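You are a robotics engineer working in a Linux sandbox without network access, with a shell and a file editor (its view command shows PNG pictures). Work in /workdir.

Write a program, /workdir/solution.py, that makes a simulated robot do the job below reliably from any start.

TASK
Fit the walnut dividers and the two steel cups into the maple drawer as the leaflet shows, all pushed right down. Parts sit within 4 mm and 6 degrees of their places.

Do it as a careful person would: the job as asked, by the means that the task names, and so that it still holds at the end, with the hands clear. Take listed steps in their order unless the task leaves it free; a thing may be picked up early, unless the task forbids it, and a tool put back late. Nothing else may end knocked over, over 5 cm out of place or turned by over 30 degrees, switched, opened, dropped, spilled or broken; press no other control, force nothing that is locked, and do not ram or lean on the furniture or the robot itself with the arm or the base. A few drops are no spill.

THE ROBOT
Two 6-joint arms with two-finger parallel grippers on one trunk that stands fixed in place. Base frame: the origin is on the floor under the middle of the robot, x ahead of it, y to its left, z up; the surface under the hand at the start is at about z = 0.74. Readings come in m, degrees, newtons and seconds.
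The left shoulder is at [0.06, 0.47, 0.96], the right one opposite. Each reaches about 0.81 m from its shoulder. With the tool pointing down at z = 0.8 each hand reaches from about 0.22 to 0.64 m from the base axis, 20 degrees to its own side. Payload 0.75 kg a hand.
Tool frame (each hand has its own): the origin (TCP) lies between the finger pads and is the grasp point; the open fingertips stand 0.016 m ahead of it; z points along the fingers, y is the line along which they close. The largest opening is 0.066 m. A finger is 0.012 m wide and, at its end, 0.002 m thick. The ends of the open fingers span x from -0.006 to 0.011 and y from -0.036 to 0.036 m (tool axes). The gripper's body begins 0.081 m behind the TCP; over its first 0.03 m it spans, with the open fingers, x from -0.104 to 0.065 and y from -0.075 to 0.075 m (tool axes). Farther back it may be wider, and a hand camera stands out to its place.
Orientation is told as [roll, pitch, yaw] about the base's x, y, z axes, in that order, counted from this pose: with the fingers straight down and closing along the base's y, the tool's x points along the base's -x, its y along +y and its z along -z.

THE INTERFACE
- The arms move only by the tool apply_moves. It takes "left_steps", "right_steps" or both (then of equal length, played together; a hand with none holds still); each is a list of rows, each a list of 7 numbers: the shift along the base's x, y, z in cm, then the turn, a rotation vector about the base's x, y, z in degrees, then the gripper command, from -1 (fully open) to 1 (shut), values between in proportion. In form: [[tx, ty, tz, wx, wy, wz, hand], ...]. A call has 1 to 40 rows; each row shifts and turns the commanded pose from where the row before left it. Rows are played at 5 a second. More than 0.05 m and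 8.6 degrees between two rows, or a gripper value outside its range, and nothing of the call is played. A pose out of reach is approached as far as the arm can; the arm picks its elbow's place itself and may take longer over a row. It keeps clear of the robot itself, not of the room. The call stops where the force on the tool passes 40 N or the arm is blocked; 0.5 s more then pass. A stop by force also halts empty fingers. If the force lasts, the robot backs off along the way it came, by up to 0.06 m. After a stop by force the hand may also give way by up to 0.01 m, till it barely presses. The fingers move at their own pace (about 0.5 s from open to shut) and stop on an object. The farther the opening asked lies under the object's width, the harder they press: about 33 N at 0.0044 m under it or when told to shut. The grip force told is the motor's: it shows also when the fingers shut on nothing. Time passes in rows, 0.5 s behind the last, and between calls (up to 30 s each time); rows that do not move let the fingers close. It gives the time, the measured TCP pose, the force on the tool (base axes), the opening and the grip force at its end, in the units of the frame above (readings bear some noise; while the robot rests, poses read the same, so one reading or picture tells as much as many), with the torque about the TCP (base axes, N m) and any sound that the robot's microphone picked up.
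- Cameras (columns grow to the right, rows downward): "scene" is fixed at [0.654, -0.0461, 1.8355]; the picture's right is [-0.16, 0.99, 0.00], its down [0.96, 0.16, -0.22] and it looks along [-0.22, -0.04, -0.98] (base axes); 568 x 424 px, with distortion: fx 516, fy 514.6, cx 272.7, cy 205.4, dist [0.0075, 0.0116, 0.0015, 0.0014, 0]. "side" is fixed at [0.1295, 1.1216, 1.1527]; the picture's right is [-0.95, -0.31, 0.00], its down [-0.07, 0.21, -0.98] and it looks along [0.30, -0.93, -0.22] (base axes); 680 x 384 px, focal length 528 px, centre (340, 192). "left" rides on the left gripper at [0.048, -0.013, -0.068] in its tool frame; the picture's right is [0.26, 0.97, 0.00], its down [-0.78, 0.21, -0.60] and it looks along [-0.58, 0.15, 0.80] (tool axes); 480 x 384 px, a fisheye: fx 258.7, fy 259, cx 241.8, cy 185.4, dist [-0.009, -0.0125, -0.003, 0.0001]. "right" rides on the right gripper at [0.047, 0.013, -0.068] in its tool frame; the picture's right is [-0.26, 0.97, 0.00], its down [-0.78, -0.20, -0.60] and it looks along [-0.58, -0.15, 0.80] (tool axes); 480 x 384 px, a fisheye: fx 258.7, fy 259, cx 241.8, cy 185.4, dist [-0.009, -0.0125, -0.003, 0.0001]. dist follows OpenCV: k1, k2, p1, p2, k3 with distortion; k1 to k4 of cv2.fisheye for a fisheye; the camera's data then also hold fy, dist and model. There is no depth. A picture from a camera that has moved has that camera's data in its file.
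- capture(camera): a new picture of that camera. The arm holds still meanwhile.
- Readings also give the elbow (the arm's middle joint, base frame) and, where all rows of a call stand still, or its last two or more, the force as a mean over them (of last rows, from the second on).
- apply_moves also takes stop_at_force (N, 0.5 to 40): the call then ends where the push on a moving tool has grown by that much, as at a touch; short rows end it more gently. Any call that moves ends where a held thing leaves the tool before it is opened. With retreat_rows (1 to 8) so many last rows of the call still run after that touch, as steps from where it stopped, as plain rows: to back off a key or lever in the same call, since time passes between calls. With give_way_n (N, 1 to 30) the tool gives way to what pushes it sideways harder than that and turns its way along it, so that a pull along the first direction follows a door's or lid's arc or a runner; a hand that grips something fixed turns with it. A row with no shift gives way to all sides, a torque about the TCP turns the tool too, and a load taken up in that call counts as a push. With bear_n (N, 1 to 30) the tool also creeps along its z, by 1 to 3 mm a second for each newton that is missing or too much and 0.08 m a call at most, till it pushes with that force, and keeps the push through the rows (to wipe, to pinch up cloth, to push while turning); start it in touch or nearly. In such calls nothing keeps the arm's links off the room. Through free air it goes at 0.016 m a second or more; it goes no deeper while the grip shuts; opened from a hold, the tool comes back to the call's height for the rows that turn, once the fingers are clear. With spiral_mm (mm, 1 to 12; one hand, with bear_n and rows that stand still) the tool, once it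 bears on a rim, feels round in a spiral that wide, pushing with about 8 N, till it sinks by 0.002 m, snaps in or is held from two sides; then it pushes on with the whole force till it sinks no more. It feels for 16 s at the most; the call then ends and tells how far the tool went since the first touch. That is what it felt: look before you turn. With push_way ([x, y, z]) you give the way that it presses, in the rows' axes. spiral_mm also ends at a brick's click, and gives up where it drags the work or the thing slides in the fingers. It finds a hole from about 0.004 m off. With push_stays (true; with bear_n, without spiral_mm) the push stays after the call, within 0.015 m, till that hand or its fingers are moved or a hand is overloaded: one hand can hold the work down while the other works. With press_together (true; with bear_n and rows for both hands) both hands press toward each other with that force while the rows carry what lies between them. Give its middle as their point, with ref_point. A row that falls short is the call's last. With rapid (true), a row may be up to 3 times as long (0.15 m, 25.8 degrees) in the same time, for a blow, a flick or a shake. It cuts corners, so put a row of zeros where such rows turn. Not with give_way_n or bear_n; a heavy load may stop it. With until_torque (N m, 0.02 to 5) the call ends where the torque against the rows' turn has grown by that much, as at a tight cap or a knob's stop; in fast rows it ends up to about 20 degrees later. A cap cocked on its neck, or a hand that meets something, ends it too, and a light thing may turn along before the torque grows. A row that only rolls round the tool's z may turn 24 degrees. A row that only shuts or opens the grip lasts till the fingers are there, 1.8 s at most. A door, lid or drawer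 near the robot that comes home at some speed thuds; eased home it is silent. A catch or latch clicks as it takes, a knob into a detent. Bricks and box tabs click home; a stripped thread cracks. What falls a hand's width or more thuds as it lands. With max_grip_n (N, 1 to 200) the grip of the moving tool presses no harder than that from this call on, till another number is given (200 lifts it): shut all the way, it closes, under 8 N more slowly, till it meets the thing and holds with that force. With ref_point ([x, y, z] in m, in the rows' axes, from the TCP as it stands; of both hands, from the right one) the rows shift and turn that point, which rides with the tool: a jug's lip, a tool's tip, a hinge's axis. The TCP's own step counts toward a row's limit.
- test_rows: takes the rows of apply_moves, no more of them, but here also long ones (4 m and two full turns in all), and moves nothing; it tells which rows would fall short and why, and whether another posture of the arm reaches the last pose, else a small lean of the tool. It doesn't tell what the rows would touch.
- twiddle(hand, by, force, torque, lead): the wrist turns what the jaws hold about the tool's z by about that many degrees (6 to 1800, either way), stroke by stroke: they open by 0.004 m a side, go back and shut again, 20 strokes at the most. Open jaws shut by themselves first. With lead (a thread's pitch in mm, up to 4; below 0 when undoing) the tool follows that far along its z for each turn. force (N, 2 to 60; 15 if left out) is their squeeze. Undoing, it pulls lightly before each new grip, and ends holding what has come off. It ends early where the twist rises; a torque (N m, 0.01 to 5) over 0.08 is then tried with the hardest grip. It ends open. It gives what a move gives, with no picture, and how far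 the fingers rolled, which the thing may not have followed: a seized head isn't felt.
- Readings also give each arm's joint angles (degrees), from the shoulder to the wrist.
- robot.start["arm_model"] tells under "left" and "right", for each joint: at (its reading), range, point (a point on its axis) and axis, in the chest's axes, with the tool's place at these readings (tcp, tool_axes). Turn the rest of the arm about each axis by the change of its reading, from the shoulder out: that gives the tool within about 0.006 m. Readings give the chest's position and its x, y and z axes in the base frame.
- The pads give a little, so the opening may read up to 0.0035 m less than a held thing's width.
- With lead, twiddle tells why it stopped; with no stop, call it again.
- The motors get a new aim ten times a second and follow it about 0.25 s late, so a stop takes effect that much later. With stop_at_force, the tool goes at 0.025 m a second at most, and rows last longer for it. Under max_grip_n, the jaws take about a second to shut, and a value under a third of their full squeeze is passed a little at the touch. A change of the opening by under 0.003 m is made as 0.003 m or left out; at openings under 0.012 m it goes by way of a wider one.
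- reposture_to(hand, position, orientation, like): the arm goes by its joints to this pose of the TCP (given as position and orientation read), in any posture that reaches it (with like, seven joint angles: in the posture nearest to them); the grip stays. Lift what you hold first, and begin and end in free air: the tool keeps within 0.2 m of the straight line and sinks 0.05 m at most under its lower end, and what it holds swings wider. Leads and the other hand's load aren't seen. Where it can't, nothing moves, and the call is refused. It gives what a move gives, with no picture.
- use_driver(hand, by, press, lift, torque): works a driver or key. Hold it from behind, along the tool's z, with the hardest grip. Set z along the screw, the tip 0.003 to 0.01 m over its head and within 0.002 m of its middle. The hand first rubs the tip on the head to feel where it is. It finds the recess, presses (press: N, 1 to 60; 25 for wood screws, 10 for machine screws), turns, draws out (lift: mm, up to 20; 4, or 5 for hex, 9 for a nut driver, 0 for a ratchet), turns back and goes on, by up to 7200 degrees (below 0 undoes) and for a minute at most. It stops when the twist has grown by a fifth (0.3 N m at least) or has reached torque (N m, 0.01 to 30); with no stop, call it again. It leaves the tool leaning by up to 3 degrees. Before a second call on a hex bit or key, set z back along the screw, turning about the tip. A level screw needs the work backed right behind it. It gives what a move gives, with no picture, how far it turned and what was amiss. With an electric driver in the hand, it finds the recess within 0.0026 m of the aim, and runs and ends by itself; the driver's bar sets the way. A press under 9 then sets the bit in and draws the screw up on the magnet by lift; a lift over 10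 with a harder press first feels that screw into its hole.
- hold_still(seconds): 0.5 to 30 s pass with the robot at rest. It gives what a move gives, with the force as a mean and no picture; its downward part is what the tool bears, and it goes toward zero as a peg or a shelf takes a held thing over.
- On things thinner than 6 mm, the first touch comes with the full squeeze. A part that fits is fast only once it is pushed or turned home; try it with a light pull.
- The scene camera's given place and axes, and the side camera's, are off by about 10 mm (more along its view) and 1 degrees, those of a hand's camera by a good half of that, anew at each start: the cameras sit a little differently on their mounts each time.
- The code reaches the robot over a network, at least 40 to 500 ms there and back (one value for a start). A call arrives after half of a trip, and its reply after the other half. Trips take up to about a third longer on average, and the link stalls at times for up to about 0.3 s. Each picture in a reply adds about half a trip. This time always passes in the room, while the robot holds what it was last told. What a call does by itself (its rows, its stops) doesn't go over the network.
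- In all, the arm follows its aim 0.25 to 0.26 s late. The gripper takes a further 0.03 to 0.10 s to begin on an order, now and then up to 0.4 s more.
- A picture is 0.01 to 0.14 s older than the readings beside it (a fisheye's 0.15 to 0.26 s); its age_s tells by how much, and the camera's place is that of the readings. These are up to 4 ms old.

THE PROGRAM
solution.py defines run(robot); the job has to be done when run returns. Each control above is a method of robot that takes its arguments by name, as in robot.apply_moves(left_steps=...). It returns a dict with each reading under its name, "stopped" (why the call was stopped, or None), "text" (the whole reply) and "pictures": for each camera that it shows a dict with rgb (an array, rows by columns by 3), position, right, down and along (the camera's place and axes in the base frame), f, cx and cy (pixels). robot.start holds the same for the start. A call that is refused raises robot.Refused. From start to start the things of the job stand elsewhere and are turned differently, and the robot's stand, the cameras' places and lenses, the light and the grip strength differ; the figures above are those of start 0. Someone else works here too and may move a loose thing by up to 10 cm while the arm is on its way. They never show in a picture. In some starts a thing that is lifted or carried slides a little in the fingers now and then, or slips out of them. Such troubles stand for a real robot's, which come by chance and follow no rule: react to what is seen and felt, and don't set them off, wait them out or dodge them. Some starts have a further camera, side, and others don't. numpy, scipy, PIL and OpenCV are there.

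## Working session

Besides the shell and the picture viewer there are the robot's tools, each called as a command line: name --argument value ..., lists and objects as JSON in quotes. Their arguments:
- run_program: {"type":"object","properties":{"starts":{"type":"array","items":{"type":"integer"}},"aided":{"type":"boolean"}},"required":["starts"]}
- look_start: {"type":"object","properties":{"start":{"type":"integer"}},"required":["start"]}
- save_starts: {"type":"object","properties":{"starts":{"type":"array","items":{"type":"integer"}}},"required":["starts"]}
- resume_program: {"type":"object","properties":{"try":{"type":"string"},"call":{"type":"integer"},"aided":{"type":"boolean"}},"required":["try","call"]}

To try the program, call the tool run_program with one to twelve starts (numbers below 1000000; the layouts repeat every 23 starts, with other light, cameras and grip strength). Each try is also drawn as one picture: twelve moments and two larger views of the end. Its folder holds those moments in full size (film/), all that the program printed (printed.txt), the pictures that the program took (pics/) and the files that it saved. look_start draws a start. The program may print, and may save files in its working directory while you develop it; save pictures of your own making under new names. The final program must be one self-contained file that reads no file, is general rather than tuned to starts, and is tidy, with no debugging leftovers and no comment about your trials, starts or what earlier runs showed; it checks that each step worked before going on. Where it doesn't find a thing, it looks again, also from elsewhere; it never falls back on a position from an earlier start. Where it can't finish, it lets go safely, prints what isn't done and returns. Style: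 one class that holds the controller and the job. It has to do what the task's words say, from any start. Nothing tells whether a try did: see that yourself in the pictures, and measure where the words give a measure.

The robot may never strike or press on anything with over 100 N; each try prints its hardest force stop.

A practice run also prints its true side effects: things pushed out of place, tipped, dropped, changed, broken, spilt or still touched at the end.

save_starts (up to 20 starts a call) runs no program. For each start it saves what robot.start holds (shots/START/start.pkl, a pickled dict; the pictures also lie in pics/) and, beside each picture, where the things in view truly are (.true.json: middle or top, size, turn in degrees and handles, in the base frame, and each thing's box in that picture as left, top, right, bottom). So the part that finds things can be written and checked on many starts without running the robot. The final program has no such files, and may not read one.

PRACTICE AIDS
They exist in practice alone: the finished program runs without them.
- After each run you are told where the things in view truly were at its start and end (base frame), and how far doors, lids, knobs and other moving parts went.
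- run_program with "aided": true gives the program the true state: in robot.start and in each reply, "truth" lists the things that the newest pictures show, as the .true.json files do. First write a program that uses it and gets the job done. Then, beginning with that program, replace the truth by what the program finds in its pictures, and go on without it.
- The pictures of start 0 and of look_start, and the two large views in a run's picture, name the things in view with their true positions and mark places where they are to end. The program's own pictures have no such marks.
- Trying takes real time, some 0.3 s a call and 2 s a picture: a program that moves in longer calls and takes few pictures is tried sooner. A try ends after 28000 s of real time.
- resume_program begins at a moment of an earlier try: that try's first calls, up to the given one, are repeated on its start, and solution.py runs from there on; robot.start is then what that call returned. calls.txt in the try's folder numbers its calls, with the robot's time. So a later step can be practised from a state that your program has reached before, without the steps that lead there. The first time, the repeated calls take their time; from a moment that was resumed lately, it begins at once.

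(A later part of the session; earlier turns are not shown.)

run_program --starts '[23,25,29,34]'

```text
start 23: the program ran to its end; ended at 528 s after 272 calls; force stops 0; side effects: none; picture: runs/011_start23/film.png
truly, at the start (base frame, m): maple drawer middle [0.466, -0.067, 0.79], turned -89.0 degrees; long divider middle [0.533, -0.327, 0.771], turned -2.0 degrees; notched cross divider middle [0.53, -0.433, 0.771], turned -2.0 degrees; medium divider middle [0.511, 0.224, 0.771], turned 1.0 degrees; short divider middle [0.386, 0.222, 0.771], turned 1.0 degrees; square steel cup middle [0.615, 0.2, 0.776], turned 164.0 degrees; long divider middle [0.532, -0.38, 0.771], turned -2.0 degrees; notched cross divider middle [0.528, -0.486, 0.771], turned -2.0 degrees; medium divider middle [0.51, 0.279, 0.771], turned 1.0 degrees; short divider middle [0.385, 0.277, 0.771], turned 1.0 degrees; square steel cup middle [0.643, 0.296, 0.776], turned -162.0 degrees; short divider rest middle [0.455, 0.251, 0.749], turned -89.0 degrees; long divider rest middle [0.531, -0.407, 0.749], turned -92.0 degrees; drawer leaflet middle [0.759, -0.072, 0.873], turned -93.0 degrees
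truly, at the end (base frame, m): maple drawer middle [0.466, -0.067, 0.79], turned -89.0 degrees; long divider middle [0.417, -0.085, 0.774], turned -88.0 degrees; notched cross divider middle [0.464, 0.008, 0.774], turned 1.0 degrees; medium divider middle [0.511, 0.224, 0.771], turned 1.0 degrees; short divider middle [0.386, 0.222, 0.771], turned 1.0 degrees; square steel cup middle [0.615, 0.2, 0.776], turned 164.0 degrees; long divider middle [0.485, -0.084, 0.774], turned 91.0 degrees; notched cross divider middle [0.468, -0.175, 0.774], turned 1.0 degrees; medium divider middle [0.172, -0.027, 0.049], turned 80.0 degrees; short divider middle [0.385, 0.277, 0.771], turned 1.0 degrees; square steel cup middle [0.643, 0.296, 0.776], turned -162.0 degrees
the right arm does not reach; looking again
the right arm does not reach; looking again
Stopped because the right arm does not reach. Not fitted: medium divider, medium divider, short divider, short divider, steel cup, steel cup.
placed 4 sim 528 real 624 cpu 64 pics 144

start 25: the program ran to its end; ended at 1054 s after 533 calls; force stops 0; side effects: none; picture: runs/011_start25/film.png
truly, at the start (base frame, m): maple drawer middle [0.486, -0.037, 0.79], turned -87.0 degrees; long divider middle [0.487, -0.286, 0.771], turned 2.0 degrees; notched cross divider middle [0.491, -0.392, 0.771], turned 2.0 degrees; medium divider middle [0.475, 0.229, 0.771], turned -3.0 degrees; short divider middle [0.35, 0.235, 0.771], turned -3.0 degrees; square steel cup middle [0.729, 0.167, 0.776], turned 60.0 degrees; long divider middle [0.489, -0.339, 0.771], turned 2.0 degrees; notched cross divider middle [0.493, -0.445, 0.771], turned 2.0 degrees; medium divider middle [0.477, 0.284, 0.771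], turned -3.0 degrees; short divider middle [0.352, 0.29, 0.771], turned -3.0 degrees; square steel cup middle [0.675, 0.261, 0.776], turned 161.0 degrees; short divider rest middle [0.421, 0.259, 0.749], turned -93.0 degrees; long divider rest middle [0.49, -0.366, 0.749], turned -88.0 degrees
truly, at the end (base frame, m): maple drawer middle [0.485, -0.038, 0.79], turned -87.0 degrees; long divider middle [0.437, -0.058, 0.774], turned 93.0 degrees; notched cross divider middle [0.481, 0.036, 0.774], turned 3.0 degrees; medium divider middle [0.556, -0.081, 0.774], turned -177.0 degrees; short divider middle [0.473, -0.086, 0.774], turned -177.0 degrees; square steel cup middle [0.395, 0.064, 0.785], turned 93.0 degrees; long divider middle [0.505, -0.054, 0.774], turned -87.0 degrees; notched cross divider middle [0.491, -0.146, 0.774], turned 3.0 degrees; medium divider middle [0.552, -0.021, 0.774], turned 4.0 degrees; short divider middle [0.4, -0.029, 0.774], turned -177.0 degrees; square steel cup middle [0.411, -0.183, 0.785], turned 3.0 degrees
the steel cup did not go in; looking again
placed 10 sim 1054 real 1291 cpu 141 pics 271

start 29: the program ran to its end; ended at 994 s after 495 calls; force stops 0; side effects: none; picture: runs/011_start29/film.png
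truly, at the start (base frame, m): maple drawer middle [0.423, 0.043, 0.79], turned 93.0 degrees; long divider middle [0.436, -0.206, 0.771], turned 5.0 degrees; notched cross divider middle [0.446, -0.311, 0.771], turned 5.0 degrees; medium divider middle [0.429, 0.296, 0.771], turned -34.0 degrees; short divider middle [0.324, 0.365, 0.771], turned -34.0 degrees; square steel cup middle [0.562, 0.292, 0.776], turned -90.0 degrees; long divider middle [0.441, -0.259, 0.771], turned 5.0 degrees; notched cross divider middle [0.451, -0.364, 0.771], turned 5.0 degrees; medium divider middle [0.459, 0.342, 0.771], turned -34.0 degrees; short divider middle [0.355, 0.411, 0.771], turned -34.0 degrees; square steel cup middle [0.622, 0.379, 0.776], turned 161.0 degrees; short divider rest middle [0.398, 0.349, 0.749], turned -124.0 degrees; long divider rest middle [0.444, -0.285, 0.749], turned -85.0 degrees; drawer leaflet middle [0.706, 0.083, 0.873], turned -89.0 degrees
truly, at the end (base frame, m): maple drawer middle [0.403, 0.034, 0.79], turned 92.0 degrees; long divider middle [0.452, 0.052, 0.774], turned 92.0 degrees; notched cross divider middle [0.227, -0.179, 0.765], turned -64.0 degrees; medium divider middle [0.429, 0.296, 0.771], turned -34.0 degrees; short divider middle [0.324, 0.365, 0.771], turned -34.0 degrees; square steel cup middle [0.562, 0.292, 0.776], turned -90.0 degrees; long divider middle [0.384, 0.051, 0.774], turned -88.0 degrees; notched cross divider middle [0.4, 0.142, 0.774], turned -178.0 degrees; medium divider middle [0.459, 0.342, 0.771], turned -34.0 degrees; short divider middle [0.355, 0.411, 0.771], turned -34.0 degrees; square steel cup middle [0.622, 0.379, 0.776], turned 161.0 degrees; short divider rest middle [0.398, 0.349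, 0.749], turned -124.0 degrees
the right arm was stopped: stopped in row 4 (right hand): the arm was blocked; the commanded pose is now the measured one; looking again
the notched cross divider did not go in; looking again
the notched cross divider did not go in; looking again
the notched cross divider did not go in; looking again
the notched cross divider is not where it should be; looking again
the left hand missed the notched cross divider; looking again
the left hand missed the notched cross divider; looking again
Stopped because a notched cross divider could not be fitted. Not fitted: notched cross divider, medium divider, medium divider, short divider, short divider, steel cup, steel cup.
placed 3 sim 994 real 1339 cpu 113 pics 282

start 34: the program ran to its end; ended at 879 s after 444 calls; force stops 0; side effects: none; picture: runs/011_start34/film.png
truly, at the start (base frame, m): maple drawer middle [0.469, 0.048, 0.79], turned 98.0 degrees; long divider middle [0.463, -0.224, 0.771], turned -5.0 degrees; notched cross divider middle [0.455, -0.33, 0.771], turned -5.0 degrees; medium divider middle [0.496, 0.287, 0.771], turned -4.0 degrees; short divider middle [0.372, 0.295, 0.771], turned -4.0 degrees; square steel cup middle [0.647, 0.3, 0.776], turned 7.0 degrees; long divider middle [0.459, -0.277, 0.771], turned -5.0 degrees; notched cross divider middle [0.451, -0.383, 0.771], turned -5.0 degrees; medium divider middle [0.5, 0.342, 0.771], turned -4.0 degrees; short divider middle [0.375, 0.35, 0.771], turned -4.0 degrees; square steel cup middle [0.608, 0.421, 0.776], turned -174.0 degrees; short divider rest middle [0.443, 0.318, 0.749], turned -94.0 degrees; long divider rest middle [0.457, -0.304, 0.749], turned -95.0 degrees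; drawer leaflet middle [0.746, 0.008, 0.873], turned -91.0 degrees
truly, at the end (base frame, m): maple drawer middle [0.469, 0.048, 0.79], turned 98.0 degrees; long divider middle [0.448, 0.063, 0.774], turned 98.0 degrees; notched cross divider middle [0.455, 0.155, 0.774], turned -172.0 degrees; medium divider middle [0.395, 0.086, 0.774], turned -172.0 degrees; short divider middle [0.478, 0.097, 0.774], turned 8.0 degrees; square steel cup middle [0.533, 0.197, 0.785], turned 7.0 degrees; long divider middle [0.515, 0.072, 0.774], turned 98.0 degrees; notched cross divider middle [0.479, -0.025, 0.774], turned -172.0 degrees; medium divider middle [0.403, 0.026, 0.774], turned 8.0 degrees; short divider middle [0.554, 0.046, 0.774], turned -172.0 degrees; square steel cup middle [0.565, -0.044, 0.785], turned 8.0 degrees
placed 10 sim 878 real 1014 cpu 101 pics 225
```

```bash
cd /workdir; grep -v "fit#" runs/011_start23/log.txt | tail -50 | cut -c1-220; tail -60 runs/011_start23/log.txt | cut -c1-200
```

```text
[122 227s] wiggle1 cross [ 3.2 -1.5 58.4] [ 3.2 -1.9 61. ] F [-7.4 -4.9  9.6] inhand [ 0.9 -0.5 -0.9  0.6  0.3  0.7]
[125 235s] wiggle2 cross [ 2.4 -1.3 57. ] [ 2.3 -3.3 63. ] F [-6.3 -4.3  9.9] inhand [ 1.9 -0.5 -2.9  0.9  0.2  0.9]
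[128 237s] hover   cross [-0.4  0.1 78.9] [-0.4 -0.4 79.7] F [ 0.1  0.6 -2.7] inhand [ 1.7 -0.6 -2.5  0.9 -0.1  1. ]
[131 239s] hover   cross [ 0.4 -0.5 69.7] [ 0.4 -0.6 69.4] F [-0.2  0.3  1.1] inhand [ 1.5 -0.7 -3.   0.9  0.1  1. ]
[134 247s] wiggle0 cross [ 0.8  0.5 58.1] [ 0.8 -1.5 58.3] F [ 0.4 -0.1 -1.7] inhand [ 1.7 -0.7 -2.6  0.9  0.1  1. ]
[137 249s] down    cross [ 3.   0.1 33.4] [ 1.5 -1.9 59.1] F [-0.5 -1.   1. ] inhand [ 1.6 -0.9 -4.9  1.1 -6.5  1.1]
[140 257s] wiggle1 cross [ 0.7 -0.2 46.7] [ 0.7 -1.7 52.2] F [-1.6 -0.7  2. ] inhand [ 2.  -0.9 -4.8  1.3 -6.4  1.1]
[143 260s] down    cross [-0.5 -0.7 43.1] [-0.5 -2.1 43.7] F [-3.7 -2.5 -0.4] inhand [ 1.5 -1.  -4.4  1.2 -6.4  1.1]
[146 263s] down    cross [-0.2 -0.3 22. ] [-0.2 -2.4 21.8] F [ 0.2 -0.4  0.4] inhand [ 1.6 -1.1 -4.5  1.3 -6.3  1.1]
    REFUSED right cross
[149 270s] wiggle1 cross [ 0.2 -0.4 14.1] [ 0.2 -2.3 14.1] F [-2.3 -1.1  2.2] inhand [ 1.3 -1.1 -4.3  1.4 -6.2  1.1]
[152 273s] down    cross [-0.6 -0.2 -0.2] [-0.6 -1.9 -1.9] F [-2.3 -1.8  8.2] inhand [ 1.  -1.1 -4.2  1.5 -5.9  1.1]
[156 276s] seated  cross [ 0.1 -1.1 -0.8] [ 0.1 -0.9 -1.1] F [ 0.8  0.7 -1.6] inhand 
[156 276s] PLAN cross pick cost 1.9 right at=-10,0 w=7 lean=15 cam=-1 lift 0 [-91.6   0. ]
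[166 291s] PLAN cross held cost 1.6 right at=-10,0 w=7 lean=15 cam=-1 lift 0 [-91.6   0. ]
[175 319s] hover   cross [-0.8 -1.2 76.3] [-0.8 -0.5 78.2] F [ 4.9  7.  -1.2] inhand [-0.4 -0.2 -0.9  0.2 -0.4  0.1]
[178 321s] hover   cross [ 0.4  0.4 71.1] [ 0.4 -1.1 68.3] F [-3.  -5.  -0.2] inhand [-0.6 -0.3 -0.6  0.3  0.5  0.2]
[181 329s] wiggle0 cross [-0.3 -0.5 53.6] [-0.3 -1.7 53.1] F [0.6 1.2 1. ] inhand [-0.3 -0.3 -1.9  0.9 -0.3  0.4]
[184 331s] down    cross [ 0.6  0.1 41.8] [ 0.5 -2.1 40.7] F [ 4.9  6.  -1.3] inhand [-0.4 -0.4 -1.3  1.  -0.2  0.5]
    REFUSED right cross
[187 334s] down    cross [-1.2  0.3 15.6] [-1.2 -1.3 11.8] F [0.6 2.3 1.4] inhand [ 2.3 -0.5  2.5  1.   0.9  0.5]
[190 337s] down    cross [ 0.6 -0.  -2.4] [ 0.6 -0.5 -1.7] F [-4.1 -4.9  6.2] inhand [ 2.2 -0.6  3.5  0.9  0.7  0.4]
[194 341s] seated  cross [-0.   0.1 -0.3] [-0.   0.2 -0.7] F [-0.1  0.3 -1.8] inhand 
[194 341s] PLAN medium pick cost 4.4 left at=-35,0 w=7 lean=37 cam=+1 right at=0,0 w=7 lean=-30 cam=+1 lift 0 [30.  68.6]
[205 359s] PLAN medium held cost 3.2 left at=-35,0 w=7 lean=38 cam=+1 right at=0,0 w=7 lean=-30 cam=+1 lift 0 [30.  68.6]
[222 410s] PLAN medium held cost 0.5 right at=0,0 w=7 lean=-30 cam=+1 lift 0 [-30.   68.6]
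    REFUSED right medium
[230 430s] hover   medium [ 3.8  2.5 77.2] [ 3.8  1.  78.2] F [-2.7 -2.4 -0.2] inhand [ 1.7 -0.1  0.8 -0.2 -1.2  0.2]
    REFUSED right medium
[233 432s] hover   medium [-0.  -2.  72.7] [-0.  -2.1 72.1] F [-0.5  1.2  1.1] inhand [ 1.5 -0.1  0.5 -0.1 -1.3  0.2]
[236 440s] wiggle0 medium [-2.2 -0.6 58.6] [-2.2 -1.1 57.8] F [-2.1 -2.   1.3] inhand [ 0.4 -0.3  3.   0.3 -1.1  0. ]
[239 442s] down    medium [-5.5 -1.1 61.7] [-8.9 -1.9 36.7] F [-7.1 -4.4  5.7] inhand [ -1.5  -0.5   4.2   1.1 -16.6  -0.3]
    REFUSED right medium
[242 450s] wiggle1 medium [ 2.1 -0.1 60.3] [ 2.1 -1.  57.7] F [1.8 2.2 0.3] inhand [  0.8  -0.2   1.    1.9 -15.4  -0.1]
    REFUSED right medium
[245 458s] wiggle2 medium [-3.3 -1.9 66. ] [-5.2 -1.8 47.4] F [5.1 3.7 1.6] inhand [  0.7  -0.3   0.8   2.1 -24.9  -0.4]
[245 458s] SETBACK Setback('the right arm does not reach')
[249 470s] PLAN medium held cost 10.9 right at=-7,0 w=7 lean=-7 cam=+1 lift 0 [30.  68.6]
    REFUSED right medium
    REFUSED right medium
[256 485s] hover   medium [-1.1 -0.6 81.2] [-1.1 -0.9 79.7] F [-0.4  0.3  1. ] inhand [  0.7  -0.3  -0.2   1.9 -27.   -0.4]
    REFUSED right medium
[259 487s] hover   medium [-1.  -2.  69.4] [-1.1 -1.5 69.4] F [-4.9 -3.4  0.2] inhand [  1.1  -0.3   0.7   1.9 -26.6  -0.4]
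    REFUSED left medium
    REFUSED right medium
[262 495s] wiggle0 medium [ 1.2  0.  60.6] [ 1.2 -0.5 60.9] F [3.3 2.  1.7] inhand [  1.1  -0.3   0.7   1.9 -26.6  -0.4]
    REFUSED right medium
[265 498s] down    medium [-0.2 -1.2 57.6] [-3.1 -1.2 34.9] F [-9.5 -5.8 10.9] inhand [  1.5  -0.4   4.8   2.  -41.5  -0.8]
[265 498s] SETBACK Setback('the right arm does not reach')
    REFUSED right medium
    fit#320 right medium 0.76 [ 0.   0.   0.   0.2 -0.6  0.1]
    fit#321 scene drawer+long 0.88 [-0.7  0.6  0.6  0.  -0.  -0. ]
    fit#322 scene medium+short 0.92 [-0.1 -0.2 -0.1  0.  -0.  -0. ]
    fit#323 scene cup 0.71 [ 0.1 -0.  -0.   0.   0.   0. ]
    fit#324 scene cup 0.69 [ 0.2  0.  -0.   0.   0.   0.1]
    fit#325 scene cup 0.65 [-0.3  0.1  0.1  0.  -0.   0.9]
    fit#326 scene cup 0.65 [-0.5  0.2  0.   0.  -0.   1.5]
[249 470s] PLAN medium held cost 10.9 right at=-7,0 w=7 lean=-7 cam=+1 lift 0 [30.  68.6]
    fit#327 left drawer+long 0.89 [ 1.  -1.8 -0.1 -0.2 -0.1  0.1]
    fit#328 right drawer+long 0.89 [ 0.6 -0.5 -0.5 -0.  -0.   0. ]
    fit#329 left medium 0.87 [-0.3 -0.   0.   0.1 -1.2  0.1]
    fit#330 right medium 0.57 [-0.  -0.1  0.   0.   0.   0.1]
    fit#331 right medium 0.50 [-0.   0.   0.  -0.   0.9  0.1]
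    fit#332 right medium 0.49 [-0.1 -0.1 -0.3  0.   1.   0.1]
    REFUSED right medium
    fit#333 left drawer+long 0.89 [-0.1  0.2 -0.3  0.   0.  -0. ]
    fit#334 right drawer+long 0.87 [ 0.2  0.2  0.6  0.1 -0.1  0. ]
    fit#335 left medium 0.74 [ 0.3 -0.   0.8  0.  -0.7  0. ]
    fit#336 left medium 0.75 [ 0.3  0.   1.1  0.1 -0.7  0.1]
    fit#337 left medium 0.75 [ 0.2 -0.   1.1  0.2 -0.7  0.2]
    fit#338 right medium 0.39 [-0.1  0.1  0.  -0.1 -0.   0.2]
    fit#339 right medium 0.40 [-0.   0.  -0.6 -0.   1.2  0.1]
    fit#340 right medium 0.44 [-0.4 -0.1 -1.2 -0.   1.4  0.1]
    REFUSED right medium
[256 485s] hover   medium [-1.1 -0.6 81.2] [-1.1 -0.9 79.7] F [-0.4  0.3  1. ] inhand [  0.7  -0.3  -0.2   1.9 -27.   -0.4]
    fit#341 left drawer+long 0.90 [-0.1  0.2  0.   0.   0.  -0. ]
    fit#342 right drawer+long 0.86 [-0.  -0.3 -0.5 -0.   0.   0. ]
    fit#343 left medium 0.65 [-0.3  0.  -0.9  0.   0.4  0. ]
    fit#344 left medium 0.68 [-0.8  0.1  0.1  0.   2.5  0.2]
    fit#345 left medium 0.65 [-1.2  0.5  0.4  0.2  2.1  1.1]
    fit#346 right medium 0.42 [-0.  -0.1 -0.   0.  -0.   0.2]
    fit#347 right medium 0.39 [-0.  -0.   0.2 -0.   0.9  0.1]
    fit#348 right medium 0.40 [-0.6 -0.1 -0.1 -0.   1.   0.1]
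    REFUSED right medium
[259 487s] hover   medium [-1.  -2.  69.4] [-1.1 -1.5 69.4] F [-4.9 -3.4  0.2] inhand [  1.1  -0.3   0.7   1.9 -26.6  -0.4]
    fit#349 left drawer+long 0.87 [ 0.   0.1  0.1  0.   0.  -0.1]
    fit#350 right drawer+long 0.84 [ 0.2 -0.1  0.2  0.  -0.   0. ]
    fit#351 left medium 0.41 [-0.1 -0.  -0.7  0.1 -0.6 -0. ]
    fit#352 left medium 0.60 [ 0.1 -0.1 -2.7 -0.  -3.3 -0.1]
    fit#353 left medium 0.60 [ 0.3 -0.3 -2.8 -0.1 -3.2 -0.4]
    REFUSED left medium
    fit#354 right medium 0.29 [-0.   0.  -0.1 -0.   0.1  0. ]
    fit#355 right medium 0.40 [-0.   0.2 -2.6 -0.  -3.7 -0.3]
    fit#356 right medium 0.38 [-0.8  0.1 -3.3  0.1 -4.3 -0.2]
    REFUSED right medium
[262 495s] wiggle0 medium [ 1.2  0.  60.6] [ 1.2 -0.5 60.9] F [3.3 2.  1.7] inhand [  1.1  -0.3   0.7   1.9 -26.6  -0.4]
    fit#357 left drawer+long 0.90 [-0.1  0.3 -0.2  0.   0.  -0. ]
    fit#358 right drawer+long 0.87 [-0.1  0.3 -0.3  0.   0.  -0. ]
    fit#359 left medium 0.21 [-0.3  0.  -0.2  0.  -0.1  0. ]
    fit#360 left medium 0.79 [ -0.2   0.   -4.1   0.1 -14.9   0.1]
    fit#361 right medium 0.25 [-0.1  0.3  0.1 -0.1  0.1 -0.1]
    fit#362 right medium 0.43 [ 0.2  0.1 -1.   0.3 -6.6 -0.7]
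    fit#363 right medium 0.50 [ 0.2 -0.  -1.5  0.2 -9.1 -0.4]
    REFUSED right medium
[265 498s] down    medium [-0.2 -1.2 57.6] [-3.1 -1.2 34.9] F [-9.5 -5.8 10.9] inhand [  1.5  -0.4   4.8   2.  -41.5  -0.8]
[265 498s] SETBACK Setback('the right arm does not reach')
    fit#364 right medium 0.48 [ 0.   0.3 -0.4 -0.1 -0.3 -0.2]
    fit#365 right medium 0.53 [ 0.2  0.1 -1.3  0.1 -3.7 -0.4]
    fit#366 right medium 0.59 [ 0.  -0.  -1.2  0.3 -9.  -0.3]
    REFUSED right medium
```

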